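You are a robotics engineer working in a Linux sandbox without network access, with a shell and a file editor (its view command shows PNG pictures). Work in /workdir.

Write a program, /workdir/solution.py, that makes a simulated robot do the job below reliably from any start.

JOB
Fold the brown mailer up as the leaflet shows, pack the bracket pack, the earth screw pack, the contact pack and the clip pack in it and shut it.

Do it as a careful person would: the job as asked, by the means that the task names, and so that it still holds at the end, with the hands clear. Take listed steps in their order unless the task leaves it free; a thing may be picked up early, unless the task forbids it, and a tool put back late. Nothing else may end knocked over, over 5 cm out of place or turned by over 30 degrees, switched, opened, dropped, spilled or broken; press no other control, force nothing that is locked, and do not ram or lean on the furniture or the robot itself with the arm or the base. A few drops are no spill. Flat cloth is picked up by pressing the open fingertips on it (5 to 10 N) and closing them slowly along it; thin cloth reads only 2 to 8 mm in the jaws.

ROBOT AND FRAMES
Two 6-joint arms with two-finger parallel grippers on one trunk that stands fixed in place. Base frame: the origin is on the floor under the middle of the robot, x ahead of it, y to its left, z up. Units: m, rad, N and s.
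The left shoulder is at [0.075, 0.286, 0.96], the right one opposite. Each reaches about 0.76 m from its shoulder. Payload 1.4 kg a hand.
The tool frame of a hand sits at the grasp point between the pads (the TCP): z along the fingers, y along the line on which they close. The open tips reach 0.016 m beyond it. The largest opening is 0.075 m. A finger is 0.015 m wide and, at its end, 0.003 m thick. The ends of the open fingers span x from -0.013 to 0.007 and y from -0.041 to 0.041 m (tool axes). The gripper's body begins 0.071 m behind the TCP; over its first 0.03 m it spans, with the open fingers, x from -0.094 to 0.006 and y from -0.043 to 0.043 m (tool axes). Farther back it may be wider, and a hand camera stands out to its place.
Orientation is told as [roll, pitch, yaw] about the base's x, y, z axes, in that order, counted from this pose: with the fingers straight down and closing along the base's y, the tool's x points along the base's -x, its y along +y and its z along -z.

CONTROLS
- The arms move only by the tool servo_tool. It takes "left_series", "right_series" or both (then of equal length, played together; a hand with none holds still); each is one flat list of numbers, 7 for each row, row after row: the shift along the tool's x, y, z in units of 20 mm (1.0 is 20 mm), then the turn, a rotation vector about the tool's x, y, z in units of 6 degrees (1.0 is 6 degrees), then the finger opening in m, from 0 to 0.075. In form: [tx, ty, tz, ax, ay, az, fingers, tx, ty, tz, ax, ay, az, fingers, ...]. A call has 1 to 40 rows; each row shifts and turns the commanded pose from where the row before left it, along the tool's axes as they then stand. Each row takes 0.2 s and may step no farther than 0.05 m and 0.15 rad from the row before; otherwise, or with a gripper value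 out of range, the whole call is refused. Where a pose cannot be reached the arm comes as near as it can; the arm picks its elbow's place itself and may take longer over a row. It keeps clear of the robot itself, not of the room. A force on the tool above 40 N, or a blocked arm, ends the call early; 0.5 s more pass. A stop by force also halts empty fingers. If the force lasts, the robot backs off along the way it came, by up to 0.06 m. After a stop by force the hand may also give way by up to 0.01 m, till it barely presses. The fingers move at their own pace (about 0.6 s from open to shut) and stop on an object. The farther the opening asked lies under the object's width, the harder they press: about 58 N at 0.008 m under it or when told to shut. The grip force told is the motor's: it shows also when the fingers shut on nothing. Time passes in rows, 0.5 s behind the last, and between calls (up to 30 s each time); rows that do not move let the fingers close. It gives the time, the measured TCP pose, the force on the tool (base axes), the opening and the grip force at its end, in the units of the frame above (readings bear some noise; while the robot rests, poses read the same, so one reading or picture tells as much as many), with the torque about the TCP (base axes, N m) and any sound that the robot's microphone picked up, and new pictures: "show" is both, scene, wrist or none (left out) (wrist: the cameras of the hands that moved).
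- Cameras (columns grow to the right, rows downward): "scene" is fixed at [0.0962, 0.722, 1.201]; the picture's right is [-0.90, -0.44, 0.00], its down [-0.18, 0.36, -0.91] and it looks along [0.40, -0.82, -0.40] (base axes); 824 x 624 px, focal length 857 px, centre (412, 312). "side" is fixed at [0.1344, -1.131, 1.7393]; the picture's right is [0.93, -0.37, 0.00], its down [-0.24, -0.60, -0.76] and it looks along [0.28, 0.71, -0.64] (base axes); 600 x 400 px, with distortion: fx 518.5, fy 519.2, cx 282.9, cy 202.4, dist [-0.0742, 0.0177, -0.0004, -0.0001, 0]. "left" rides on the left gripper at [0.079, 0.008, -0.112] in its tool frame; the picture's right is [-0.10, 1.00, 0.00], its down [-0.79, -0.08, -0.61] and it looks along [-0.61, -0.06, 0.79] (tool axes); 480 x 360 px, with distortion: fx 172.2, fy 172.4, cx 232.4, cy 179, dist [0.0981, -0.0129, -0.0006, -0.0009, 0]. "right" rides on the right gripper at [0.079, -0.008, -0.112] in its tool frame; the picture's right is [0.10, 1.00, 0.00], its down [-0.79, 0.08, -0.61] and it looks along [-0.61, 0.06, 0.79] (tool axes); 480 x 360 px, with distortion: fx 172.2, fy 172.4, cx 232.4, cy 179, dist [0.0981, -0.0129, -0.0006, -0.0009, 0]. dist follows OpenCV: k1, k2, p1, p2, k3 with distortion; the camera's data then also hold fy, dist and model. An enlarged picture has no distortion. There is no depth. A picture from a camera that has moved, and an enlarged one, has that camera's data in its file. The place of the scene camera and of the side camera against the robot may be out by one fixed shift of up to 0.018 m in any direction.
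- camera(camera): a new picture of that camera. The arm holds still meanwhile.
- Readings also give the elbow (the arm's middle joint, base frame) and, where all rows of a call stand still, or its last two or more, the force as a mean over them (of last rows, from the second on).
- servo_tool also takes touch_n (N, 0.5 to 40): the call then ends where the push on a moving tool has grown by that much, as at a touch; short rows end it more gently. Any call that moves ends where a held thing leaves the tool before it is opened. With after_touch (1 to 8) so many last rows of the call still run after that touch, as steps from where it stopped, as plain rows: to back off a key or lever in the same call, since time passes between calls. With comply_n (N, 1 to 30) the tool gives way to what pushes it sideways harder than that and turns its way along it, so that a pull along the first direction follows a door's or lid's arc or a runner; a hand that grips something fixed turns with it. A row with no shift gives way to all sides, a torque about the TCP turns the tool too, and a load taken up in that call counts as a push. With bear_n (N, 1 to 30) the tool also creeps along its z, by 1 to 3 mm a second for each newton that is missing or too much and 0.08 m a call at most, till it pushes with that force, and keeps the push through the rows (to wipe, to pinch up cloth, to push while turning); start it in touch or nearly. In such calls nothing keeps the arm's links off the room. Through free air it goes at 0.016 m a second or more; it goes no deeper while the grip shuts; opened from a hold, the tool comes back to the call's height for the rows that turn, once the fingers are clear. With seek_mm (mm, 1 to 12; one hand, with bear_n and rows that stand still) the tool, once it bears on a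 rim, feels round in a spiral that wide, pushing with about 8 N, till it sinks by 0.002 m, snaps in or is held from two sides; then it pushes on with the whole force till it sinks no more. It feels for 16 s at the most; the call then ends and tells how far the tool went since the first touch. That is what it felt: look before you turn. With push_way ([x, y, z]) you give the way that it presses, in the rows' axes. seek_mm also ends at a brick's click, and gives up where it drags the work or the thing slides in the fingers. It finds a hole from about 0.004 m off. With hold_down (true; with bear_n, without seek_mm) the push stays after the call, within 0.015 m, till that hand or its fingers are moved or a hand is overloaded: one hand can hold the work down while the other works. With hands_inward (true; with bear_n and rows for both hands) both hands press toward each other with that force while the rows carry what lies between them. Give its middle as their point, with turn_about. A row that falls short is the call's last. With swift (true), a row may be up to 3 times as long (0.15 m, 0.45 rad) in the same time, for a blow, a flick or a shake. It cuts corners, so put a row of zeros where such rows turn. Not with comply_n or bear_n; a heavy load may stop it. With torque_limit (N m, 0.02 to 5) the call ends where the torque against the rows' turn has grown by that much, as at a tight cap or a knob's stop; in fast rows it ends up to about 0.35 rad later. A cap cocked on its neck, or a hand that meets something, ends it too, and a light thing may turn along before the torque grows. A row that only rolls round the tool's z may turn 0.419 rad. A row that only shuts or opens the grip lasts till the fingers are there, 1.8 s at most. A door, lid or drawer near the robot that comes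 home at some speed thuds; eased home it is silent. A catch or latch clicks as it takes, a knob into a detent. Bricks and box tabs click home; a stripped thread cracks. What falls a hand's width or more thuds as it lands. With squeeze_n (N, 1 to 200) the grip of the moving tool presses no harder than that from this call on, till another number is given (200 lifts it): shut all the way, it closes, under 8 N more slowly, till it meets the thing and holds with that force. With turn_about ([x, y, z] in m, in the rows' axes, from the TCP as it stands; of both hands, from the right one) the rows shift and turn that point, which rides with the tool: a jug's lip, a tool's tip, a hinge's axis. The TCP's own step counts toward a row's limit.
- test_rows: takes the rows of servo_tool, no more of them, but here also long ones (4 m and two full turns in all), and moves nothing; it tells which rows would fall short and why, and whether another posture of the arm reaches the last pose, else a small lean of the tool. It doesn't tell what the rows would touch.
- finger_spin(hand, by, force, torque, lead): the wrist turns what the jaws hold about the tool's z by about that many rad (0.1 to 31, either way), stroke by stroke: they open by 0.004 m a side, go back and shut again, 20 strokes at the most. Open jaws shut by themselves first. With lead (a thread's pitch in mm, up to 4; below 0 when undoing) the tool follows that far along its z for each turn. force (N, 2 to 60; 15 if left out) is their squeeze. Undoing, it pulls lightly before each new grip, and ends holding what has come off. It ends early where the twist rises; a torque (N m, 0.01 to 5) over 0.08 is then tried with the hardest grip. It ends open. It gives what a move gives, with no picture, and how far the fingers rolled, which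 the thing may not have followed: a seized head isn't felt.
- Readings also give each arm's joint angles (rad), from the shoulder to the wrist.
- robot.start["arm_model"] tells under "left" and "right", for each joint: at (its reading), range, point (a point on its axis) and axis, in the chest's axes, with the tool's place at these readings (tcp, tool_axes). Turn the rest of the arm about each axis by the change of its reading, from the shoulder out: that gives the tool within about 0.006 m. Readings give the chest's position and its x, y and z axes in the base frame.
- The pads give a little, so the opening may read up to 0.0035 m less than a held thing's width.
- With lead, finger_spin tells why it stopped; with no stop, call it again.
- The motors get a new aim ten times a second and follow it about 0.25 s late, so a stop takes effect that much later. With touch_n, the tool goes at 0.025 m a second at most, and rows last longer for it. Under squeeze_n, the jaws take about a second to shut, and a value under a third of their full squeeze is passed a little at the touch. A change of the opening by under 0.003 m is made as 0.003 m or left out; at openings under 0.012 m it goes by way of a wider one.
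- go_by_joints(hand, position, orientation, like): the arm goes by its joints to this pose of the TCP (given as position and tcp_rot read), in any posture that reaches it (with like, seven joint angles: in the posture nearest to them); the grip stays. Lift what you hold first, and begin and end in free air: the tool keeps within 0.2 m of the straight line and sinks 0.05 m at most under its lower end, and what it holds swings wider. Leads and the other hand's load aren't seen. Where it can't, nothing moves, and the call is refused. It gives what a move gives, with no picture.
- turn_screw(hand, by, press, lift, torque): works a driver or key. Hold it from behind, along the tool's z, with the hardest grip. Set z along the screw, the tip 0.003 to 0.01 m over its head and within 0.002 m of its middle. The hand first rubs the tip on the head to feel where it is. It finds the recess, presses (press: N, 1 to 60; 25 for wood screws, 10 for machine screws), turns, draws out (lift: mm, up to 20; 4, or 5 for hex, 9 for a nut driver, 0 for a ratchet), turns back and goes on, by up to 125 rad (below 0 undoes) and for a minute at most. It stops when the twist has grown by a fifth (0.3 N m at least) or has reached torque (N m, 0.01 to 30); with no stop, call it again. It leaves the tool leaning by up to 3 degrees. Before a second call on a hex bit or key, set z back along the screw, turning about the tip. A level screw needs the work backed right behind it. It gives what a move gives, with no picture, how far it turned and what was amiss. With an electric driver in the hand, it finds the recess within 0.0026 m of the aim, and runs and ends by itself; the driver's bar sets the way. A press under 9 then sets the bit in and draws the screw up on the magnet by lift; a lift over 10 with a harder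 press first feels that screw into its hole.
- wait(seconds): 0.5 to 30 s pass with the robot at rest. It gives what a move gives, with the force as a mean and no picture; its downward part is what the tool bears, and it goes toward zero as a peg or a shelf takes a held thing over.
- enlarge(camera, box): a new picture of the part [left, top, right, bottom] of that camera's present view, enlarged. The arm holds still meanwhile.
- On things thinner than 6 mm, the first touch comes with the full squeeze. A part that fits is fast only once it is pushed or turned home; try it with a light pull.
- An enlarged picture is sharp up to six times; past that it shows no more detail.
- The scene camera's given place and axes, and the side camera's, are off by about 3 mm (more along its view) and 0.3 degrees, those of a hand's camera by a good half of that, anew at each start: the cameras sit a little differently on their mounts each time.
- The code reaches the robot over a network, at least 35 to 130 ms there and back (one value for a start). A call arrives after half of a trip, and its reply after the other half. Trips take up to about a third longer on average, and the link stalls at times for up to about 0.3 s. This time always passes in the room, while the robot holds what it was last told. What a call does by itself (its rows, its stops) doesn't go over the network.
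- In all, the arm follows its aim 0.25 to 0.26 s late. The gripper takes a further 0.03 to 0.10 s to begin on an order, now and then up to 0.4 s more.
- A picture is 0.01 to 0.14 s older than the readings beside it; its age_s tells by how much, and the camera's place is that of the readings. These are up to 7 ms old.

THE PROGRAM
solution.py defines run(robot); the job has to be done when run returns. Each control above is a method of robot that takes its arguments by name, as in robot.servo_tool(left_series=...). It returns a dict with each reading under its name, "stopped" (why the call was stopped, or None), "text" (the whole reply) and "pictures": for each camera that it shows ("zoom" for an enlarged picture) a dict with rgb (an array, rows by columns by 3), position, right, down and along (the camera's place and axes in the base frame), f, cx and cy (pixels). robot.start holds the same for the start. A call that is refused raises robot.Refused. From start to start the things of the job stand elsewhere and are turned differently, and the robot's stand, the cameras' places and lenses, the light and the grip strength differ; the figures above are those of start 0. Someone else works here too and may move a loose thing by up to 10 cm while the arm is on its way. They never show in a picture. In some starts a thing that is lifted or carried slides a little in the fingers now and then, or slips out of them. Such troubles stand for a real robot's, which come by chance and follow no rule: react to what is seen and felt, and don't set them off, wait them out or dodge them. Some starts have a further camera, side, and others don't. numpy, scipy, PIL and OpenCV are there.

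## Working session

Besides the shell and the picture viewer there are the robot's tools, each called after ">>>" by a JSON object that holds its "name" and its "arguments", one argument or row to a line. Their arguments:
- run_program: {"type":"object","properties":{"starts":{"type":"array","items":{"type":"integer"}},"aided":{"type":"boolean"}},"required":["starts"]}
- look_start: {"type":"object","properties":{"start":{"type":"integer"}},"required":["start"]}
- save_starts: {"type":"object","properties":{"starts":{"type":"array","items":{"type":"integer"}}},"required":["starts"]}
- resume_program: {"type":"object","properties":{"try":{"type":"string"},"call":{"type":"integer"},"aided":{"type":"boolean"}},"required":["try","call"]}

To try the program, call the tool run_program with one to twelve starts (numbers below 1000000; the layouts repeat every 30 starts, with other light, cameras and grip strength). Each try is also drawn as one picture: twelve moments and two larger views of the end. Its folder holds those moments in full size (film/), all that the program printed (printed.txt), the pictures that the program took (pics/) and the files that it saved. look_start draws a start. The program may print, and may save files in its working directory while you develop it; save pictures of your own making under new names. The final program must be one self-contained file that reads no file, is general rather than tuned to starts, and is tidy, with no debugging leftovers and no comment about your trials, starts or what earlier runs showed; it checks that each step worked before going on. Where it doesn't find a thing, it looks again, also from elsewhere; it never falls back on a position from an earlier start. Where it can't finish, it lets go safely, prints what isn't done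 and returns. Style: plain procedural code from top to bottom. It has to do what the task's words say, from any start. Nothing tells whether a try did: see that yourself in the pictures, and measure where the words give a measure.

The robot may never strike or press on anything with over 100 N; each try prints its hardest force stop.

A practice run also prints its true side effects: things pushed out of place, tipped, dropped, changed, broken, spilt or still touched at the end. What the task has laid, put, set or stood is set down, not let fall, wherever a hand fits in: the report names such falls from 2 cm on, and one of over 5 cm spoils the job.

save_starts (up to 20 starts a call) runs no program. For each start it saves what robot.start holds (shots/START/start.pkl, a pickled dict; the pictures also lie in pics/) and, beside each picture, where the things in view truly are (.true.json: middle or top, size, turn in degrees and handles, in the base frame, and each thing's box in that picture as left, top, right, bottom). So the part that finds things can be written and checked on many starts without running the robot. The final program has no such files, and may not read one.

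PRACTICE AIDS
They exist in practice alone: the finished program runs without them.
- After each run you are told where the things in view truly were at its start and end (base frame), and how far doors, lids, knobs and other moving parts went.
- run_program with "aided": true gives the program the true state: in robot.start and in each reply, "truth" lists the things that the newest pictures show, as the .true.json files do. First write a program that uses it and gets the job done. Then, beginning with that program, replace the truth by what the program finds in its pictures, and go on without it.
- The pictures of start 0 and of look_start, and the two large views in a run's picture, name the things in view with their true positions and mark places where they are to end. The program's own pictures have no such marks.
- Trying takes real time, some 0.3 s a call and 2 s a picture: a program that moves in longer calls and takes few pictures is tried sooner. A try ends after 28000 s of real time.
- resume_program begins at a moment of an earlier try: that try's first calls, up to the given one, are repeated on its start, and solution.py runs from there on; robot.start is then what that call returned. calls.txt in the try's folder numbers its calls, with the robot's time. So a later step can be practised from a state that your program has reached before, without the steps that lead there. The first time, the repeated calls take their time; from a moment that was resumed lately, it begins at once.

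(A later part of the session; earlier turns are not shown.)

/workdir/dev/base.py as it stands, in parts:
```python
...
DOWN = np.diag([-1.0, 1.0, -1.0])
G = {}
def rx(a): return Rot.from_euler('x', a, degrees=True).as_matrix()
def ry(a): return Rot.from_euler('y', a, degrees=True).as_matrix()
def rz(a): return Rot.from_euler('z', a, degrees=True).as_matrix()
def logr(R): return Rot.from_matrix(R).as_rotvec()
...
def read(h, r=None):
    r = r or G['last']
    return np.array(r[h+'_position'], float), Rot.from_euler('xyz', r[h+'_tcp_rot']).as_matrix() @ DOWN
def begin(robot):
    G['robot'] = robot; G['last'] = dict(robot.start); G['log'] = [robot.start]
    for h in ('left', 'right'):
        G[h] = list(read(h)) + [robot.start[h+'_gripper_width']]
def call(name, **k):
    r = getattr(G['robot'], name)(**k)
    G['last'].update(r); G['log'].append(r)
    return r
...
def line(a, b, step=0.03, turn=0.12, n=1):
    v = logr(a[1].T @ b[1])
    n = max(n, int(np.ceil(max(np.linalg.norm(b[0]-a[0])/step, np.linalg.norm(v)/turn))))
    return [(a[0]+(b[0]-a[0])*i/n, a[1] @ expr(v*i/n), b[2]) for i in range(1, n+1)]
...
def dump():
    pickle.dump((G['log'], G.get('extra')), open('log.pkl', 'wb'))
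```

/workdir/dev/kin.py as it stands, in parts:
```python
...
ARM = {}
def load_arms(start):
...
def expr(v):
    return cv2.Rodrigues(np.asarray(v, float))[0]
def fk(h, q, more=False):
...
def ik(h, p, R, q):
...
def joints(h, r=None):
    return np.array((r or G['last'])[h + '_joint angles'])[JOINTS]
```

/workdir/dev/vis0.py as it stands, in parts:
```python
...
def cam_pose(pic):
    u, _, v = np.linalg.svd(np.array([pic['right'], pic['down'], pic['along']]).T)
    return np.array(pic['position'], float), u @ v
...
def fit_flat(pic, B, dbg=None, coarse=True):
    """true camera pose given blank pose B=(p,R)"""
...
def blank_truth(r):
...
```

```bash
cd /workdir; cat runs/006*/printed.txt | grep -v -e right_ -e chest; cat runs/007*/printed.txt | head -15
```

```text
q0 [0.6474 0.38   1.8049 0.7462 1.7276 0.1071] 9.458493303456942e-08
[1, 1, 1, 1, 1, 1] [ 5. 26.  6. 30. 19. 11.] [ 5. 24.  6. 23. 19.  9.] [ 5. 22.  4. 22. 18.  9.] [-1.1, 2.6, 1.1] [-0.1, -0.01, -0.04]
[-1, -1, -1, -1, -1, -1] [ -7. -28. -14. -24. -26. -17.] [ -7. -28. -14. -22. -21. -13.] [ -7. -28. -12. -22. -21. -13.] [-0.6, -1.9, -1.5] [0.1, 0.03, 0.0]
[1, -1, 1, -1, 1, -1] [  6. -28.  14. -27.  26. -19.] [  6. -28.  13. -22.  21. -15.] [  6. -27.  13. -20.  21. -15.] [4.8, -3.4, 0.0] [-0.02, 0.15, -0.01]
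[-1, 1, -1, 1, -1, 1] [ -9.  24. -24.  25. -24.  14.] [ -7.  24. -22.  22. -17.  11.] [ -7.  24. -21.  22. -17.  11.] [-5.1, 3.1, -0.6] [0.05, -0.09, -0.02]
q0 [0.6388 1.3709 0.1984 1.359  1.7257 0.0984] 0.0007495882432475513
[1, 1, 1, 1, 1, 1] [   2.   93. -165.   97.   21.   14.] [   2.   92. -163.   97.   17.   11.] [   2.   92. -163.   97.   17.   11.] [-1.9, 0.8, 0.2] [-0.08, -0.01, -0.08]
[-1, -1, -1, -1, -1, -1] [ -7. -13. -67.  -6. -26. -17.] [ -5. -11. -38.   5. -18. -14.] [ -5. -10. -41.   5. -18. -14.] [-0.2, -1.2, -3.1] [0.09, 0.01, 0.05]
[1, -1, 1, -1, 1, -1] [  5.  32. -99.  34.  26. -17.] [  5.  32. -99.  34.  21. -12.] [  4.  32. -97.  34.  21. -12.] [0.6, 0.3, -1.5] [-0.07, 0.1, 0.01]
[-1, 1, -1, 1, -1, 1] [  -5.   86. -139.   87.  -23.   18.] [  -5.   83. -132.   80.  -18.    9.] [  -5.   81. -130.   78.  -18.    9.] [-3.3, 1.7, 1.2] [0.0, -0.11, -0.01]
q0 [ 0.3253 -0.1095  2.4619  0.5405  1.6536 -0.2088] 8.310948528442617e-08
[1, 1, 1, 1, 1, 1] [ 6. 16. 13. 23. 24. 16.] [ 6. 16. 10. 23. 19. 13.] [ 6. 14. 10. 22. 19. 13.] [0.6, 1.4, 1.2] [-0.05, -0.03, -0.06]
[-1, -1, -1, -1, -1, -1] [-83. -72. -79. -67. -69. -80.] [-83. -72. -79. -67. -70. -82.] [-83. -72. -79. -67. -72. -82.] [0.3, 1.5, 1.4] [-0.09, -0.02, -0.03]
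[1, -1, 1, -1, 1, -1] [ -80. -107.  -72. -116.  -63. -110.] [ -82. -107.  -74. -114.  -67. -106.] [ -82. -107.  -74. -114.  -67. -106.] [3.1, -0.5, -0.1] [-0.05, 0.11, 0.01]
[-1, 1, -1, 1, -1, 1] [-76. -86. -97. -74. -97. -83.] [-75. -86. -97. -78. -91. -87.] [-75. -89. -93. -80. -91. -89.] [-4.8, 1.0, 0.2] [0.01, -0.11, -0.06]
STOPPED stopped in row 5 (left hand): the force on the tool changed by as much as was asked; the commanded pose now lies on the row's line, as far along as the tool got
t: 98.9
left_position: [0.2988, 0.102, 0.7586]
left_tcp_rot: [0.148, 0.452, -0.482]
left_contact_force: [0.4, -0.8, 3.5]
left_wrist_torque: [-0.02, -0.1, -0.09]
left_gripper_width: 0.0
left_grasp_force: 37.2
left_joint angles: [0.695, 1.044, 0.0, 1.354, 1.216, 1.625, 0.19]
left_elbow: [0.2508, 0.141, 1.0931]
left joints allow a turn about the tool's z of: [2.269, -1.92]
stopped in row 5 (left hand): the force on the tool changed by as much as was asked; the commanded pose now lies on the row's line, as far along as the tool got
[0.2988, 0.102, 0.7587] [0.9, 0.0, 3.0]
[0.2988, 0.102, 0.7587] [0.3, 0.3, 1.9]
[0.2988 0.102  0.7546] [0.2987, 0.102, 0.7585] [0.15, 0.453, -0.483] [0.1, 2.0, 3.5]
[0.2988 0.102  0.7506] [0.2986, 0.102, 0.7583] [0.15, 0.453, -0.483] [-1.1, 2.0, 3.1]
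[0.2988 0.102  0.7466] [0.2987, 0.1019, 0.7581] [0.15, 0.453, -0.483] [-1.6, 1.8, 4.6]
[0.2988 0.102  0.7426] [0.2988, 0.1021, 0.7578] [0.15, 0.453, -0.482] [-2.2, 1.9, 6.1]
[0.2988 0.102  0.7386] [0.2986, 0.1017, 0.7576] [0.15, 0.453, -0.482] [-1.2, 3.0, 7.1]
[0.2988 0.102  0.7346] [0.2988, 0.1019, 0.7572] [0.15, 0.456, -0.482] [-4.0, 3.1, 10.0]
[0.2988 0.102  0.7306] [0.2987, 0.1017, 0.7569] [0.15, 0.457, -0.482] [-2.5, 2.8, 11.5]
[0.2988 0.102  0.7266] [0.2996, 0.1018, 0.7563] [0.152, 0.461, -0.482] [-2.1, 3.0, 12.5]
[  0.    0.8 -18.2  -0.   -0.2  -0.1]
q0 [0.6469 0.3801 1.8055 0.7454 1.7274 0.1066] 1.3503628386483608e-08
[1, 1, 1, 1, 1, 1] [ 6. 17. 21. 17. 24. 20.] [ 6. 17. 21. 15. 15. 11.] [ 6. 17. 19. 14. 15. 11.] [0.9, 1.0, 1.5] [-0.1, -0.05, -0.09]
[-1, -1, -1, -1, -1, -1] [ -9. -28. -14. -23. -22. -19.] [ -9. -27. -14. -21. -17. -15.] [ -9. -27. -13. -21. -15. -15.] [0.0, 0.5, -1.9] [0.04, 0.01, 0.01]
[1, -1, 1, -1, 1, -1] [  8. -34.  22. -30.  24. -17.] [  8. -28.  15. -21.  20. -10.] [  8. -28.  14. -21.  20. -10.] [3.7, -3.7, -0.7] [0.01, 0.08, 0.05]
[-1, 1, -1, 1, -1, 1] [ -7.  19. -20.  24. -20.  18.] [ -7.  19. -18.  19. -15.  13.] [ -6.  19. -16.  19. -15.  13.] [-3.3, 3.5, -0.7] [0.02, -0.09, -0.02]
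q0 [0.6384 1.3676 0.2056 1.355  1.7256 0.0981] 0.0006109531768755573
[1, 1, 1, 1, 1, 1] [   3.   90. -145.   95.   19.   14.] [   3.   83. -122.   76.   17.   14.] [   1.   82. -120.   74.   17.   14.] [-4.3, 3.1, 1.0] [-0.06, 0.01, -0.07]
[-1, -1, -1, -1, -1, -1] [ -11.   52. -115.   49.    2.   -3.] [ -13.   50. -115.   44.   -0.   -5.] [ -13.   50. -113.   44.   -0.   -5.] [-2.5, 2.9, 0.7] [-0.07, -0.05, -0.05]
[1, -1, 1, -1, 1, -1] [ -18.   54. -243.   83.    3.  -38.] [ -18.   54. -243.   83.   -2.  -33.] [ -18.   56. -243.   83.   -2.  -33.] [1.8, -1.0, -1.9] [-0.04, 0.11, 0.04]
[-1, 1, -1, 1, -1, 1] [ -27.   61. -148.   63.  -42.   -1.] [ -25.   61. -148.   62.  -37.   -7.] [ -25.   59. -148.   62.  -37.   -7.] [-2.5, 2.3, 0.9] [0.02, -0.07, -0.05]
q0 [ 0.3244 -0.1091  2.4623  0.5397  1.6533 -0.2096] 3.178182555151962e-06
[1, 1, 1, 1, 1, 1] [-48.  27.  10. -38. -21. -28.] [-48.  27.   8. -39. -28. -34.] [-50.  27.   8. -39. -28. -34.] [0.3, 1.2, 1.6] [-0.06, -0.06, -0.05]
[-1, -1, -1, -1, -1, -1] [-107.  -44.  -51. -101.  -71. -100.] [-107.  -44.  -51. -101.  -73. -100.] [-107.  -44.  -51. -101.  -73. -100.] [0.1, 1.1, 1.6] [-0.09, -0.06, -0.06]
[1, -1, 1, -1, 1, -1] [ -93.  -72.  -36. -163.  -61. -144.] [ -93.  -72.  -36. -162.  -64. -142.] [ -93.  -72.  -37. -162.  -64. -142.] [2.3, -1.6, -0.5] [-0.04, 0.09, 0.08]
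[-1, 1, -1, 1, -1, 1] [ -93.  -72.  -37. -162.  -64. -142.] [ -95.  -72.  -37. -162.  -64. -142.] [ -95.  -72.  -37. -162.  -66. -140.] [3.3, -1.5, -1.2] [-0.01, 0.1, 0.03]
STOPPED stopped in row 4 (left hand): the force on the tool changed by as much as was asked; the commanded pose now lies on the row's line, as far along as the tool got
t: 92.9
left_position: [0.3177, 0.0821, 0.7614]
left_tcp_rot: [0.122, 0.347, -0.492]
left_contact_force: [0.5, -1.9, 3.4]
left_wrist_torque: [0.04, -0.07, -0.06]
left_gripper_width: 0.0
left_grasp_force: 38.4
left_joint angles: [0.7, 1.023, 0.0, 1.314, 1.169, 1.62, 0.197]
left_elbow: [0.248, 0.1419, 1.097]
left joints allow a turn about the tool's z of: [2.269, -1.92]
stopped in row 4 (left hand): the force on the tool changed by as much as was asked; the commanded pose now lies on the row's line, as far along as the tool got
[0.3178, 0.0822, 0.7615] [0.5, 0.2, 3.0]
[0.3178, 0.0822, 0.7616] [1.2, 0.4, 2.7]
[0.3177 0.0821 0.7574] [0.3177, 0.0821, 0.7614] [0.122, 0.347, -0.492] [-0.6, 1.7, 2.7]
[0.3177 0.0821 0.7534] [0.3176, 0.0821, 0.7612] [0.122, 0.347, -0.492] [-1.4, 2.2, 3.7]
[0.3177 0.0821 0.7494] [0.3176, 0.0821, 0.761] [0.122, 0.347, -0.492] [-2.3, 2.3, 3.8]
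[0.3177 0.0821 0.7454] [0.3176, 0.0818, 0.7608] [0.122, 0.347, -0.492] [-2.6, 2.6, 4.3]
[0.3177 0.0821 0.7414] [0.3176, 0.0817, 0.7604] [0.122, 0.347, -0.492] [-2.8, 2.0, 5.8]
[0.3177 0.0821 0.7374] [0.3179, 0.0819, 0.76] [0.122, 0.347, -0.491] [-3.8, 3.5, 8.5]
[0.3177 0.0821 0.7334] [0.3181, 0.0815, 0.7596] [0.122, 0.349, -0.492] [-3.7, 3.8, 10.0]
[0.3177 0.0821 0.7294] [0.3185, 0.0812, 0.7591] [0.124, 0.351, -0.49] [-3.5, 3.3, 11.2]
[  0.3   0.7 -17.5  -0.   -0.1   0. ]cat: 'runs/007*/printed.txt': No such file or directory
```

```bash
cd /workdir
cat > dev/ctl.py <<'E'
BAND = np.array([7, 25, 16, 24, 22, 17]) * 1e-3
PLAY = np.radians([0.4, 0, 0, 0, 0.3, 0.3])
def init_ctl():
    for h in ARM:
        a = ARM[h]; a.update(cmd=read(h), q=joints(h), s=np.zeros(6), bias=np.zeros(6), off=np.zeros(6), w=G['last'][h + '_gripper_width'], qm=joints(h))
        a['qm'] = motor(h)
def motor(h, r=None):
    return ik(h, *read(h, r), joints(h, r))[0]
def slack(h, s):
    return ARM[h]['off'] - PLAY * s
def where(h):
    return fk(h, motor(h) + slack(h, ARM[h]['s']))
def aim(h):
    return fk(h, ARM[h]['q'])
def send(paths, **k):
    n = max(len(p) for p in paths.values())
    paths = {h: p + [p[-1]] * (n - len(p)) for h, p in paths.items()}
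    rows = {h: [] for h in paths}; cmd = {h: [] for h in paths}
    prev = {h: ARM[h]['cmd'] for h in paths}
    for i in range(n):
        m = 1
        for h in paths:
            p, R, w = paths[h][i]
            m = max(m, int(np.ceil(max(np.linalg.norm(p - prev[h][0]) / 0.048, np.linalg.norm(logr(prev[h][1].T @ R)) / 0.145))))
        for h in paths:
            for p, R, w in line(prev[h], paths[h][i], 1, 9, m):
                rows[h].append([*(prev[h][1].T @ (p - prev[h][0]) / 0.02), *(logr(prev[h][1].T @ R) / np.radians(6)), w]); prev[h] = (p, R); cmd[h].append((p, R))
    n = len(rows[h])
    for i in range(0, n, 40):
        r = call('servo_tool', **{h + '_series': [float(x) for row in rows[h][i:i + 40] for x in row] for h in paths}, **k)
        bad = [l for l in r['text'].split('\n') if 'out of reach' in l or 'short by' in l]
        for h in paths: ARM[h]['cmd'] = cmd[h][i:i + 40][-1]
        if r['stopped'] or bad:
            print('  STOP', r['stopped'], bad)
            for h in paths:
                a = ARM[h]; q = motor(h); a['cmd'] = fk(h, q + BAND * a['s']); a['q'] = q + slack(h, a['s']); a['qm'] = q
            break
    return r
def track(paths, **k):
    out = {}
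    for h, path in paths.items():
        a = ARM[h]; out[h] = []
        for p, R, w in path:
            q, e = ik(h, p, R, a['q'])
            if e > 1e-3: print('  IK short', h, p, round(e, 4), np.round(q, 2))
            a['s'] = np.clip(a['s'] + (q - a['q']) / 0.003, -1, 1); a['q'] = q; a['w'] = w
            a['qm'] = q - slack(h, a['s'])
            out[h].append((*fk(h, a['qm'] + BAND * a['s'] + a['bias']), w))
    return send(out, **k)
def through(h, pts, step=0.03, turn=0.12):
    cur = (*aim(h), ARM[h]['w']); out = []
    for b in pts:
        b = (np.array(b[0], float), cur[1] if len(b) < 2 or b[1] is None else b[1], cur[2] if len(b) < 3 else b[2])
        out += line(cur, b, step, turn); cur = b
    return out
def go(h, *pts, step=0.03, turn=0.12, **k):
    return track({h: through(h, pts, step, turn)}, **k)
def settle(h, tol=0.0012, n=3):
    a = ARM[h]
    for _ in range(n):
        if np.linalg.norm(where(h)[0] - aim(h)[0]) < tol: break
        e = a['q'] - slack(h, a['s']) - motor(h)
        for j in range(6):
            if abs(e[j]) > 0.002:
                if e[j] * a['s'][j] > 0: a['bias'][j] += 0.7 * e[j] * (abs(a['s'][j]) > 0.9)
                else: a['bias'][j] += 0.4 * e[j]
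                a['s'][j] = np.sign(e[j])
        a['qm'] = a['q'] - slack(h, a['s'])
        send({h: [(*fk(h, a['qm'] + BAND * a['s'] + a['bias']), a['w'])] * 2})
def miss(h):
    p, R = where(h); q, Q = aim(h)
    return np.round(np.r_[(p - q) * 1000, np.degrees(logr(R @ Q.T))], 1)
def calib(h, poses, B):
    from scipy.optimize import least_squares
    D = []
    for p, R in poses:
        go(h, (p, R, 0.075)); r = call('camera', camera=h); pic = r['pictures'][h]
        cp, cR, e, n, H = fit_flat(pic, B); t0, T0 = read(h); p0, R0 = cam_pose(pic)
        C = np.linalg.inv(H) * 0.3 + np.diag([5e-4] * 3 + [2e-3] * 3) ** 2
        D.append((motor(h), ARM[h]['s'].copy(), T0.T @ (p0 - t0), T0.T @ R0, cp, cR, np.linalg.cholesky(np.linalg.inv(C)).T))
    def f(x):
        o = []
        for q, s, mp, mR, cp, cR, L in D:
            t, T = fk(h, q + x[:6] - PLAY * s)
            o.append(L @ np.r_[t + T @ (mp + x[6:9]) - cp, logr(cR.T @ T @ mR @ expr(x[9:12]))])
        return np.r_[np.concatenate(o), x[:6] / 0.03, x[6:9] / 0.001, x[9:12] / 0.002]
    S = least_squares(f, np.zeros(12), loss='soft_l1', x_scale=0.01)
    a = ARM[h]; a['off'] = S.x[:6]; a['q'] = a['qm'] + slack(h, a['s'])
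    print(h, 'off', np.degrees(S.x[:6]).round(2), S.x[6:9] * 1000, 'rms', np.sqrt(np.mean(S.fun ** 2)))
def ang(r=None):
    T = {t['name'].replace('brown mailer ', ''): t for t in (r or G['last'])['truth']}
    m = T.get('brown mailer', {})
    return ' '.join(''.join(w[:1] if i < len(n.split()) - 1 else w[:2] for i, w in enumerate(n.split())) + '=%.0f' % t['now'] for n, t in sorted(T.items()) if 'now' in t and abs(t['now']) > 0.6) + ' | %s %s t%s' % (m.get('centre'), m.get('yaw'), m.get('tilt'))
def P(x, y, z):
    return G['B'][0] + G['B'][1] @ np.array([x, y, z]) / 1000
def inbox(p):
    return np.round(G['B'][1].T @ (p - G['B'][0]) * 1000, 1)
def O(roll=0, pitch=0, yaw=0):
    return G['B'][1] @ rx(roll) @ ry(pitch) @ rz(yaw) @ DOWN
def tip(side, w):
    return np.array([-0.002, side * (w / 2 + 0.0015), 0.016])
def at(xyz, R, w, side=0):
    return P(*xyz) - R @ tip(side, w), R, w
def show(tag, h, side=0):
    p, R = where(h)
    print(tag, h[0], 'tip', inbox(p + R @ tip(side, G['last'][h + '_gripper_width'])), 'F', G['last'][h + '_contact_force'], ang())
def setup(robot):
    begin(robot); load_arms(robot.start); init_ctl()
    G['B'] = B = blank_truth(robot.start)
    for h, g in (('right', -1), ('left', 1)):
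        o = 'left' if g < 0 else 'right'
        go(o, ([0.3, -g * 0.4, 0.98], DOWN))
        calib(h, [(P(-20, g * 60, 120), O(0, -10, -g * 30)), (P(0, g * 150, 100), O(-g * 25, 0, 0)), (P(-40, g * 30, 110), O(0, 0, -g * 80)), (P(60, g * 60, 110), O(0, -30, -g * 10))], B)
E
cat > dev/e3.py <<'E'
def run(robot):
    setup(robot)
    go('left', at((0,260,100),O(-30),0.04,1))
    R=O(20,-10,50)
    go('right', at((0,-20,100),R,0), at((0,-20,15),R,0)); settle('right'); print(miss('right'))
    go('right', at((0,-20,-22),R,0),step=0.005); show('hold','right')
    R=O(-30); h='left'
    go(h, at((0,245,12),R,0.04,1)); print(miss(h)); settle(h); print(miss(h))
    for z in (6,3,0,-3):
        go(h, at((0,245,z),R,0.04,1)); show(z,h,1)
    call('enlarge',camera='left',box=[180,110,320,215])
    for y in (238,233,229,225):
        go(h, at((0,y,-2),R,0.04,1)); show(y,h,1)
    call('enlarge',camera='left',box=[180,110,320,215])
    for y,z in ((225,3),(225,8),(224,14),(222,20),(218,30),(210,45),(200,60)):
        go(h, at((0,y,z),R,0.04,1),step=0.003); show((y,z),h,1)
    call('enlarge',camera='left',box=[180,110,320,215])
    dump()
E
cat dev/base.py dev/kin.py dev/vis0.py dev/ctl.py dev/e3.py > solution.py
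```

```text
(no output)
```

>>> {"name": "run_program", "arguments": {
  "starts": [20],
  "aided": true
}}

```text
start 20: the program ran to its end; ended at 64 s after 46 calls; force stops 0; side effects: so box is still touched; picture: runs/007_start20/film.png
truly, at the start (base frame, m): brown mailer middle [0.391, 0.021, 0.741], turned -93.0 degrees; bracket pack middle [0.426, 0.355, 0.752], turned -137.0 degrees; brown mailer inside top [0.395, 0.021, 0.743], turned -93.0 degrees; earth screw pack middle [0.582, 0.207, 0.749], turned -159.0 degrees; contact pack middle [0.422, -0.367, 0.75], turned -88.0 degrees; clip pack middle [0.504, -0.269, 0.749], turned 121.0 degrees; brown mailer left front ear middle [0.306, 0.153, 0.741], turned to -0.0 degrees (shut 90.0, open 0.0); brown mailer front wall middle [0.298, 0.026, 0.741], turned to 0.0 degrees (shut 90.0, open 0.0); brown mailer left outer wall middle [0.398, 0.156, 0.741], turned to 0.0 degrees (shut 90.0, open 0.0); brown mailer right front ear middle [0.293, -0.101, 0.741], turned to -0.0 degrees (shut 90.0, open 0.0); brown mailer left wall top middle [0.399, 0.191, 0.741], turned to 0.0 degrees (shut 90.0, open 0.0); brown mailer right outer wall middle [0.384, -0.113, 0.741], turned to 0.0 degrees (shut 90.0, open 0.0); brown mailer right wall top middle [0.383, -0.148, 0.741], turned to 0.0 degrees (shut 90.0, open 0.0); brown mailer left inner wall middle [0.401, 0.225, 0.741], turned to 0.0 degrees (shut 90.0, open 0.0); brown mailer right inner wall middle [0.381, -0.182, 0.741], turned to 0.0 degrees (shut 90.0, open 0.0); brown mailer left back ear middle [0.489, 0.144, 0.741], turned to 0.0 degrees (shut 90.0, open 0.0)
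truly, at the end (base frame, m): brown mailer middle [0.391, 0.022, 0.741], turned -93.0 degrees; bracket pack middle [0.426, 0.355, 0.752], turned -137.0 degrees; brown mailer inside top [0.395, 0.022, 0.743], turned -93.0 degrees; earth screw pack middle [0.582, 0.207, 0.749], turned -159.0 degrees; contact pack middle [0.422, -0.367, 0.75], turned -88.0 degrees; clip pack middle [0.504, -0.269, 0.749], turned 121.0 degrees; brown mailer left inner wall middle [0.401, 0.226, 0.743], turned to 0.7 degrees (shut 90.0, open 0.0); brown mailer left wall top middle [0.4, 0.191, 0.742], turned to 0.9 degrees (shut 90.0, open 0.0); brown mailer front wall middle [0.299, 0.026, 0.741], turned to 0.0 degrees (shut 90.0, open 0.0); brown mailer left outer wall middle [0.398, 0.157, 0.742], turned to 0.6 degrees (shut 90.0, open 0.0); brown mailer back wall middle [0.484, 0.017, 0.741], turned to 0.0 degrees (shut 90.0, open 0.0); brown mailer right outer wall middle [0.385, -0.113, 0.741], turned to 0.0 degrees (shut 90.0, open 0.0); brown mailer left front ear middle [0.306, 0.153, 0.742], turned to 0.0 degrees (shut 90.0, open 0.0); brown mailer left back ear middle [0.489, 0.144, 0.742], turned to 0.0 degrees (shut 90.0, open 0.0); brown mailer right front ear middle [0.293, -0.101, 0.741], turned to 0.0 degrees (shut 90.0, open 0.0); brown mailer right back ear middle [0.477, -0.11, 0.741], turned to 0.0 degrees (shut 90.0, open 0.0)
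truly, parts that move: brown mailer left front ear turns from 90 (shut) to 0 (open) degrees: -0 at the start, -0 to -0 on the way, 0 at the end; brown mailer front wall turns from 90 (shut) to 0 (open) degrees: 0 at the start, 0 to 0 on the way, 0 at the end; brown mailer left outer wall turns from 90 (shut) to 0 (open) degrees: 0 at the start, 0 to 0.8 on the way, 0.6 at the end; brown mailer right front ear turns from 90 (shut) to 0 (open) degrees: -0 at the start, -0 to -0 on the way, 0 at the end; brown mailer left wall top turns from 90 (shut) to 0 (open) degrees: 0 at the start, 0 to 0.9 on the way, 0.9 at the end; brown mailer right outer wall turns from 90 (shut) to 0 (open) degrees: 0 at the start, 0 to 0 on the way, 0 at the end; brown mailer right wall top turns from 90 (shut) to 0 (open) degrees: 0 at the start, 0 to 0 on the way, 0 at the end; brown mailer left inner wall turns from 90 (shut) to 0 (open) degrees: 0 at the start, 0 to 0.7 on the way, 0.7 at the end
right off [ 0.8  -1.75  3.93 -4.7   1.74 -0.28] [-0.5361  6.1689 -3.6185] rms 2.4437041903177508
left off [ 0.21  0.82 -1.48  2.07  1.11 -0.25] [ 1.0759 -0.7244  0.3261] rms 2.0291031795084424
[ 1.5  3.   2.   0.6 -0.3  0.3]
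hold r tip [  1.5 -16.1   2.9] F [-4.7, -5.0, 16.1]  | [0.391, 0.021, 0.741] -93.0 t0
[-5.3  0.1 -0.7 -0.3  1.5  0.3]
[ 0.9 -1.   0.8 -0.1 -0.1 -0. ]
6 l tip [  1.4 243.8   8.5] F [-3.5, 0.0, 2.5]  | [0.391, 0.022, 0.741] -93.0 t0
3 l tip [  4.1 243.8   5.6] F [-1.8, 0.6, 1.6]  | [0.391, 0.022, 0.741] -93.0 t0
0 l tip [  5.2 244.    2.8] F [0.9, 1.7, 2.3]  | [0.391, 0.022, 0.741] -93.0 t0
-3 l tip [  3.6 243.6   0. ] F [0.6, 1.3, 3.1]  | [0.391, 0.022, 0.741] -93.0 t0
238 l tip [  3.9 240.3  -0.1] F [5.8, 2.9, -1.2]  | [0.391, 0.022, 0.741] -93.0 t0
233 l tip [  4.1 239.6   0.3] F [5.4, 5.0, -0.2]  | [0.391, 0.022, 0.741] -93.0 t0
229 l tip [  4.3 239.2   0. ] F [5.0, 7.0, 0.5]  | [0.391, 0.022, 0.741] -93.0 t0
225 l tip [  4.3 238.8  -0. ] F [6.1, 6.6, 0.4]  | [0.391, 0.022, 0.741] -93.0 t0
(225, 3) l tip [  3.  238.8   1.5] F [5.8, 6.7, -2.7]  | [0.391, 0.022, 0.741] -93.0 t0
(225, 8) l tip [  2.8 238.7   2.9] F [0.8, 6.7, -2.3] lowa=1 | [0.391, 0.022, 0.741] -93.0 t0
(224, 14) l tip [  1.4 222.6  14.2] F [0.9, -0.2, -2.8] liwa=1 lwto=1 | [0.391, 0.022, 0.741] -93.0 t0
(222, 20) l tip [  1.6 221.5  19.4] F [0.7, 1.0, -2.7] liwa=1 lwto=1 | [0.391, 0.022, 0.741] -93.0 t0
(218, 30) l tip [  0.6 217.9  28.5] F [0.2, 1.7, -2.3] liwa=1 lwto=1 | [0.391, 0.022, 0.741] -93.0 t0
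(210, 45) l tip [  0.6 210.   45.5] F [0.1, 1.2, -2.7] liwa=1 lwto=1 | [0.391, 0.022, 0.741] -93.0 t0
(200, 60) l tip [ -1.1 199.5  59.3] F [-1.2, 0.9, -3.3] liwa=1 lwto=1 | [0.391, 0.022, 0.741] -93.0 t0
```

```bash
cd /workdir; cat > dev/mont.py <<'E'
import sys,glob
from PIL import Image
# usage: mont.py cols width files...
c=int(sys.argv[1]);w=int(sys.argv[2]);f=sys.argv[3:];h=w*3//4
M=Image.new('RGB',(w*c,h*((len(f)+c-1)//c)))
for i,n in enumerate(f): M.paste(Image.open(n).resize((w,h),Image.LANCZOS),((i%c)*w,(i//c)*h))
M.save('/tmp/l.png')
E
python3 dev/mont.py 3 560 runs/007*/pics/*zoom.png runs/007*/film/{09,10,11}*
```

```text
(no output)
```

View /tmp/l.png

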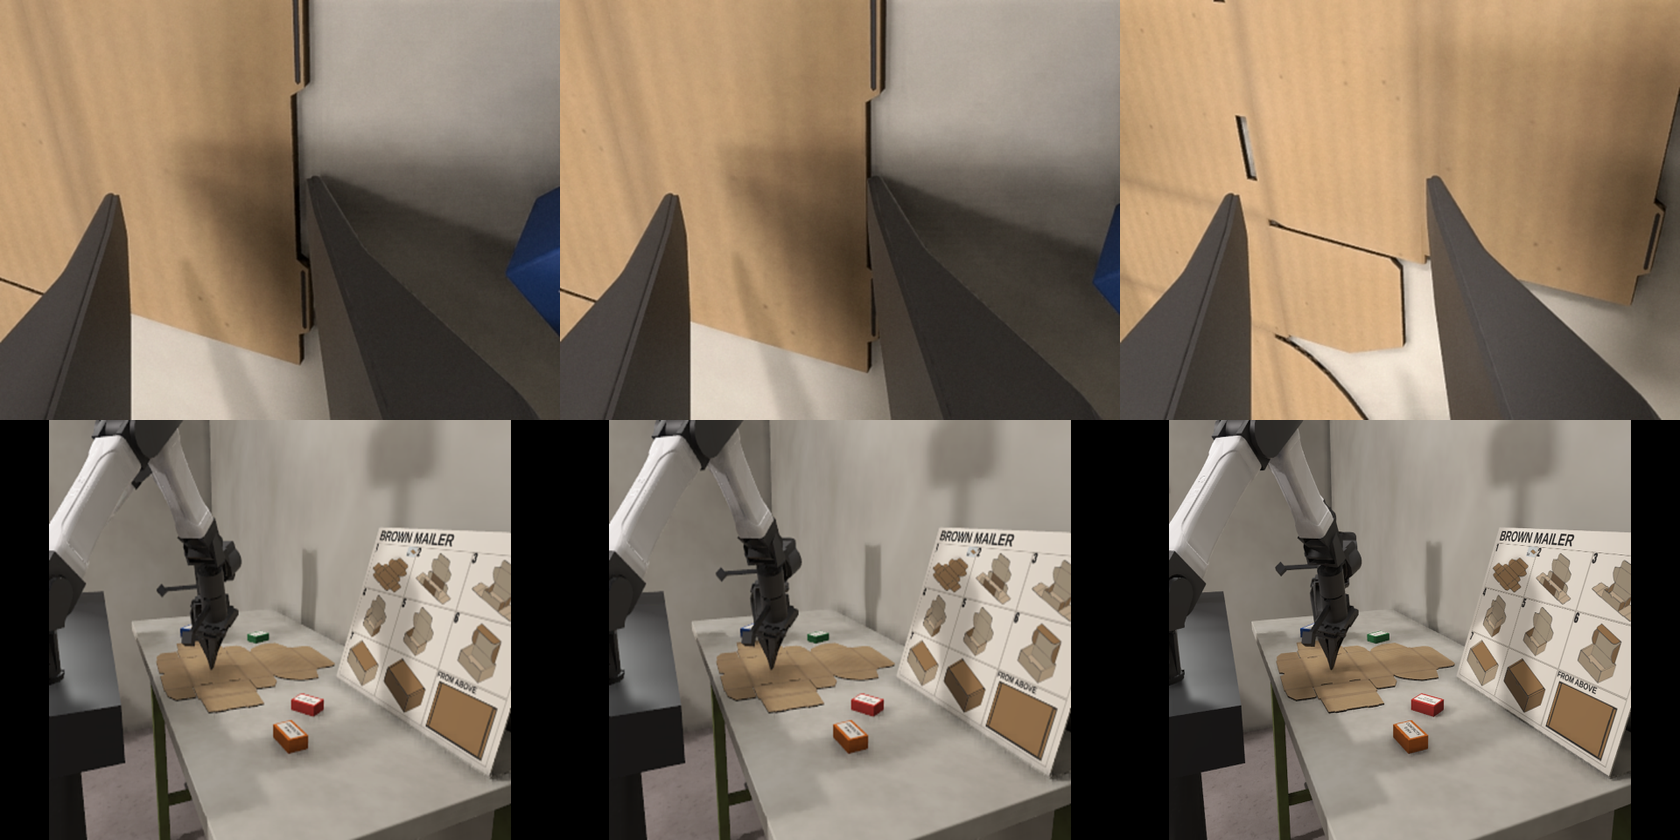

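```bash
cd /workdir; cat > dev/e3.py <<'E'
def flat(h,y):
    R=O(-20)
    go(h, at((0,y-20,30),R,0.04,1), at((0,y-20,-10),R,0.04,1), at((0,y-20,30),R,0.04,1)); show('flattened',h,1)
def run(robot):
    setup(robot)
    go('left', at((0,260,100),O(-30),0.04,1))
    R=O(20,-10,50)
    go('right', at((0,-20,100),R,0), at((0,-20,15),R,0)); settle('right'); print(miss('right'))
    go('right', at((0,-20,-22),R,0),step=0.005); show('hold','right')
    h='left'
    for tilt,push,st in ((10,10,.004),(30,10,.004),(45,10,.004),(20,5,.01)):
        print('== tilt',tilt,push,st)
        R=O(-tilt)
        go(h, at((0,245,30),R,0.04,1), at((0,245,8),R,0.04,1)); settle(h)
        go(h, at((0,245,-8),R,0.04,1),step=.004); show('down',h,1)
        go(h, at((0,236-push,-6),R,0.04,1),step=.004); show('in',h,1)
        go(h, at((0,236-push,12),R,0.04,1),step=st); show('up',h,1)
        call('enlarge',camera='left',box=[180,110,320,215])
        go(h, at((0,250,12),R,0.04,1), at((0,250,30),R,0.04,1)); show('off',h,1)
        flat(h,233)
    dump()
E
cat dev/base.py dev/kin.py dev/vis0.py dev/ctl.py dev/e3.py > solution.py
```

```text
(no output)
```

>>> {"name": "run_program", "arguments": {
  "starts": [20],
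  "aided": true
}}

```text
start 20: the program ran to its end; ended at 88 s after 62 calls; force stops 0; side effects: so box is still touched; picture: runs/008_start20/film.png
truly, at the start (base frame, m): brown mailer middle [0.391, 0.021, 0.741], turned -93.0 degrees; bracket pack middle [0.426, 0.355, 0.752], turned -137.0 degrees; brown mailer inside top [0.395, 0.021, 0.743], turned -93.0 degrees; earth screw pack middle [0.582, 0.207, 0.749], turned -159.0 degrees; contact pack middle [0.422, -0.367, 0.75], turned -88.0 degrees; clip pack middle [0.504, -0.269, 0.749], turned 121.0 degrees; brown mailer left front ear middle [0.306, 0.153, 0.741], turned to -0.0 degrees (shut 90.0, open 0.0); brown mailer front wall middle [0.298, 0.026, 0.741], turned to 0.0 degrees (shut 90.0, open 0.0); brown mailer left outer wall middle [0.398, 0.156, 0.741], turned to 0.0 degrees (shut 90.0, open 0.0); brown mailer right front ear middle [0.293, -0.101, 0.741], turned to -0.0 degrees (shut 90.0, open 0.0); brown mailer left wall top middle [0.399, 0.191, 0.741], turned to 0.0 degrees (shut 90.0, open 0.0); brown mailer right outer wall middle [0.384, -0.113, 0.741], turned to 0.0 degrees (shut 90.0, open 0.0); brown mailer right wall top middle [0.383, -0.148, 0.741], turned to 0.0 degrees (shut 90.0, open 0.0); brown mailer left inner wall middle [0.401, 0.225, 0.741], turned to 0.0 degrees (shut 90.0, open 0.0); brown mailer right inner wall middle [0.381, -0.182, 0.741], turned to 0.0 degrees (shut 90.0, open 0.0); brown mailer left back ear middle [0.489, 0.144, 0.741], turned to 0.0 degrees (shut 90.0, open 0.0)
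truly, at the end (base frame, m): brown mailer middle [0.393, 0.023, 0.741], turned -93.0 degrees; bracket pack middle [0.426, 0.355, 0.752], turned -138.0 degrees; brown mailer inside top [0.397, 0.023, 0.743], turned -93.0 degrees; earth screw pack middle [0.582, 0.207, 0.749], turned -159.0 degrees; contact pack middle [0.422, -0.367, 0.75], turned -88.0 degrees; clip pack middle [0.504, -0.269, 0.749], turned 121.0 degrees; brown mailer left inner wall middle [0.403, 0.227, 0.742], turned to 0.1 degrees (shut 90.0, open 0.0); brown mailer left wall top middle [0.401, 0.193, 0.742], turned to -0.1 degrees (shut 90.0, open 0.0); brown mailer left outer wall middle [0.399, 0.158, 0.742], turned to 0.0 degrees (shut 90.0, open 0.0); brown mailer back wall middle [0.486, 0.019, 0.741], turned to 0.0 degrees (shut 90.0, open 0.0); brown mailer front wall middle [0.3, 0.028, 0.742], turned to 0.0 degrees (shut 90.0, open 0.0); brown mailer right outer wall middle [0.386, -0.112, 0.742], turned to 0.0 degrees (shut 90.0, open 0.0); brown mailer left front ear middle [0.307, 0.155, 0.742], turned to 0.0 degrees (shut 90.0, open 0.0); brown mailer left back ear middle [0.491, 0.146, 0.742], turned to 0.0 degrees (shut 90.0, open 0.0); brown mailer right back ear middle [0.478, -0.109, 0.742], turned to 0.0 degrees (shut 90.0, open 0.0); brown mailer right front ear middle [0.295, -0.1, 0.742], turned to 0.0 degrees (shut 90.0, open 0.0)
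truly, parts that move: brown mailer left front ear turns from 90 (shut) to 0 (open) degrees: -0 at the start, -0 to -0 on the way, 0 at the end; brown mailer front wall turns from 90 (shut) to 0 (open) degrees: 0 at the start, 0 to 0 on the way, 0 at the end; brown mailer left outer wall turns from 90 (shut) to 0 (open) degrees: 0 at the start, 0 to 2.5 on the way, 0 at the end; brown mailer right front ear turns from 90 (shut) to 0 (open) degrees: -0 at the start, -0 to -0 on the way, 0 at the end; brown mailer left wall top turns from 90 (shut) to 0 (open) degrees: 0 at the start, -0.2 to 1 on the way, -0.1 at the end; brown mailer right outer wall turns from 90 (shut) to 0 (open) degrees: 0 at the start, 0 to 0 on the way, 0 at the end; brown mailer right wall top turns from 90 (shut) to 0 (open) degrees: 0 at the start, 0 to 0 on the way, -0 at the end; brown mailer left inner wall turns from 90 (shut) to 0 (open) degrees: 0 at the start, 0 to 0.8 on the way, 0.1 at the end
right off [ 0.84 -1.73  3.84 -4.57  1.77 -0.26] [-0.4942  5.8903 -3.2743] rms 2.3999063826325964
left off [ 0.18  0.91 -1.58  2.1   1.12 -0.3 ] [ 1.5974 -0.9336  0.0953] rms 1.8990381294145378
[ 1.3 -0.4  0.3  0.  -0.1 -0.5]
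hold r tip [  3.9 -18.4   2.9] F [-5.8, -4.2, 15.9]  | [0.391, 0.022, 0.741] -93.0 t0
== tilt 10 10 0.004
down l tip [  2.8 245.5  -1.1] F [0.3, -0.4, 7.5]  | [0.391, 0.022, 0.741] -93.0 t0
in l tip [  3.6 246.1  -0.1] F [1.7, 6.3, 5.0]  | [0.391, 0.022, 0.741] -93.0 t0
up l tip [  2.2 238.5   8.9] F [-0.3, 3.1, -3.6] liwa=1 lowa=2 lwto=1 | [0.391, 0.022, 0.741] -93.0 t0
off l tip [  2.7 252.9  29. ] F [-0.5, -0.5, -3.0] liwa=1 lwto=1 | [0.391, 0.022, 0.741] -93.0 t0
flattened l tip [  5.3 213.6  30.1] F [-0.7, 0.8, -2.9]  | [0.391, 0.022, 0.741] -93.0 t0
== tilt 30 10 0.004
down l tip [ -0.2 244.9  -1.4] F [-2.1, 2.1, 7.0]  | [0.392, 0.022, 0.741] -93.0 t0
in l tip [  2.5 239.2  -0.2] F [4.1, 6.6, 2.5]  | [0.392, 0.022, 0.741] -93.0 t0
up l tip [  0.9 237.8   7.1] F [0.1, 1.4, -2.4]  | [0.392, 0.022, 0.741] -93.0 t0
off l tip [  0.3 253.4  26. ] F [-1.0, -0.3, -2.0]  | [0.392, 0.022, 0.741] -93.0 t0
flattened l tip [  4.1 209.8  29.7] F [-0.8, -1.0, -2.5]  | [0.392, 0.022, 0.741] -93.0 t0
== tilt 45 10 0.004
down l tip [  0.2 244.   -1.3] F [-2.4, -0.8, 6.7]  | [0.392, 0.022, 0.741] -93.0 t0
in l tip [  5.8 239.8  -0.7] F [4.8, 9.3, 2.1]  | [0.392, 0.022, 0.741] -93.0 t0
up l tip [ -1.1 223.4  10.3] F [4.1, 1.6, -3.3]  | [0.392, 0.022, 0.741] -93.0 t0
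off l tip [  3.1 251.9  27.1] F [0.1, -0.4, -2.5]  | [0.392, 0.023, 0.741] -93.0 t0
flattened l tip [  4.3 209.2  30.9] F [0.3, -0.3, -2.6]  | [0.392, 0.023, 0.741] -93.0 t0
== tilt 20 5 0.01
down l tip [  3.2 246.   -1. ] F [0.8, -0.6, 7.1]  | [0.392, 0.023, 0.741] -93.0 t0
in l tip [  4.4 245.2   0.2] F [5.3, 4.7, 2.6]  | [0.393, 0.023, 0.741] -93.0 t0
up l tip [  1.5 238.9   9.8] F [-0.3, 0.9, -2.4] lwto=1 | [0.393, 0.023, 0.741] -93.0 t0
off l tip [  1.5 256.8  27.5] F [0.9, 1.2, -3.1] lwto=1 | [0.393, 0.023, 0.741] -93.0 t0
flattened l tip [  3.2 215.7  30.4] F [-0.2, -0.5, -2.3]  | [0.393, 0.023, 0.741] -93.0 t0
```

```bash
cd /workdir; python3 dev/mont.py 4 480 runs/008*/pics/*zoom.png
```

```text
(no output)
```

View /tmp/l.png

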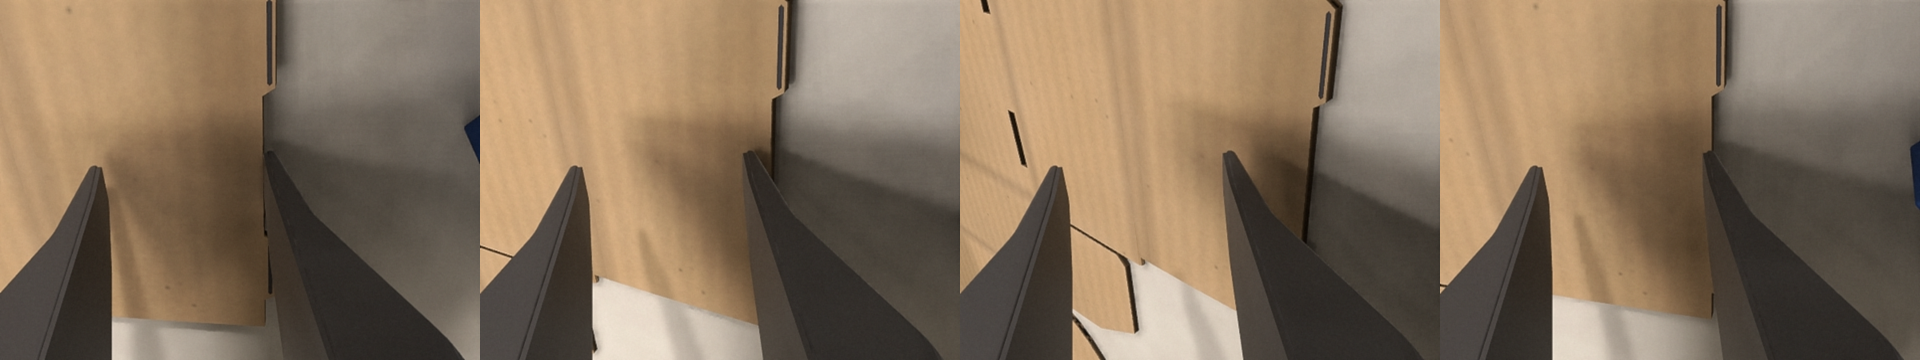

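```bash
cd /workdir; cat > dev/e3.py <<'E'
def run(robot):
    setup(robot)
    go('left', at((-140,60,100),O(0,-10,-90),0.04,-1))
    R=O(25,-10,50)
    go('right', at((25,-70,100),R,0), at((25,-70,15),R,0)); settle('right'); print(miss('right'))
    go('right', at((25,-70,-22),R,0),step=0.005); show('hold','right')
    h='left'; R=O(0,-8,-90); w=0.04; Y=60
    A=lambda x,z,R=R: at((x,Y,z),R,w,-1)
    go(h, A(-131,30), A(-131,6)); settle(h)
    go(h, A(-131,-3),step=.004); show('down',h,-1)
    go(h, A(-114,-2),step=.004); show('in',h,-1)
    for x,z in ((-114,8),(-114,16),(-111,24),(-104,30)):
        go(h, A(x,z),step=.004); show((x,z),h,-1)
    call('enlarge',camera='left',box=[120,80,360,260])
    go(h, A(-140,30)); show('off',h,-1)
    call('wait',seconds=3); show('off',h,-1)
    R2=O(0,-25,-90)
    go(h, A(-140,4,R2))
    for pts in ([(-120,4),(-105,20),(-92,30)],[(-75,40)],[(-64,45)],[(-50,45)],[(-40,42)],[(-28,33)]):
        go(h, *[A(x,z,R2) for x,z in pts],step=.008); show(pts[-1],h,-1)
        if pts[-1][0]>-70: call('camera',camera='scene')
        go(h, A(-80,45,R2),A(-125,30,R2),step=.015); show('   off',h,-1)
    call('wait',seconds=10); show('off',h,-1)
    call('wait',seconds=30); show('off',h,-1)
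    dump()
E
cat dev/base.py dev/kin.py dev/vis0.py dev/ctl.py dev/e3.py > solution.py
```

```text
(no output)
```

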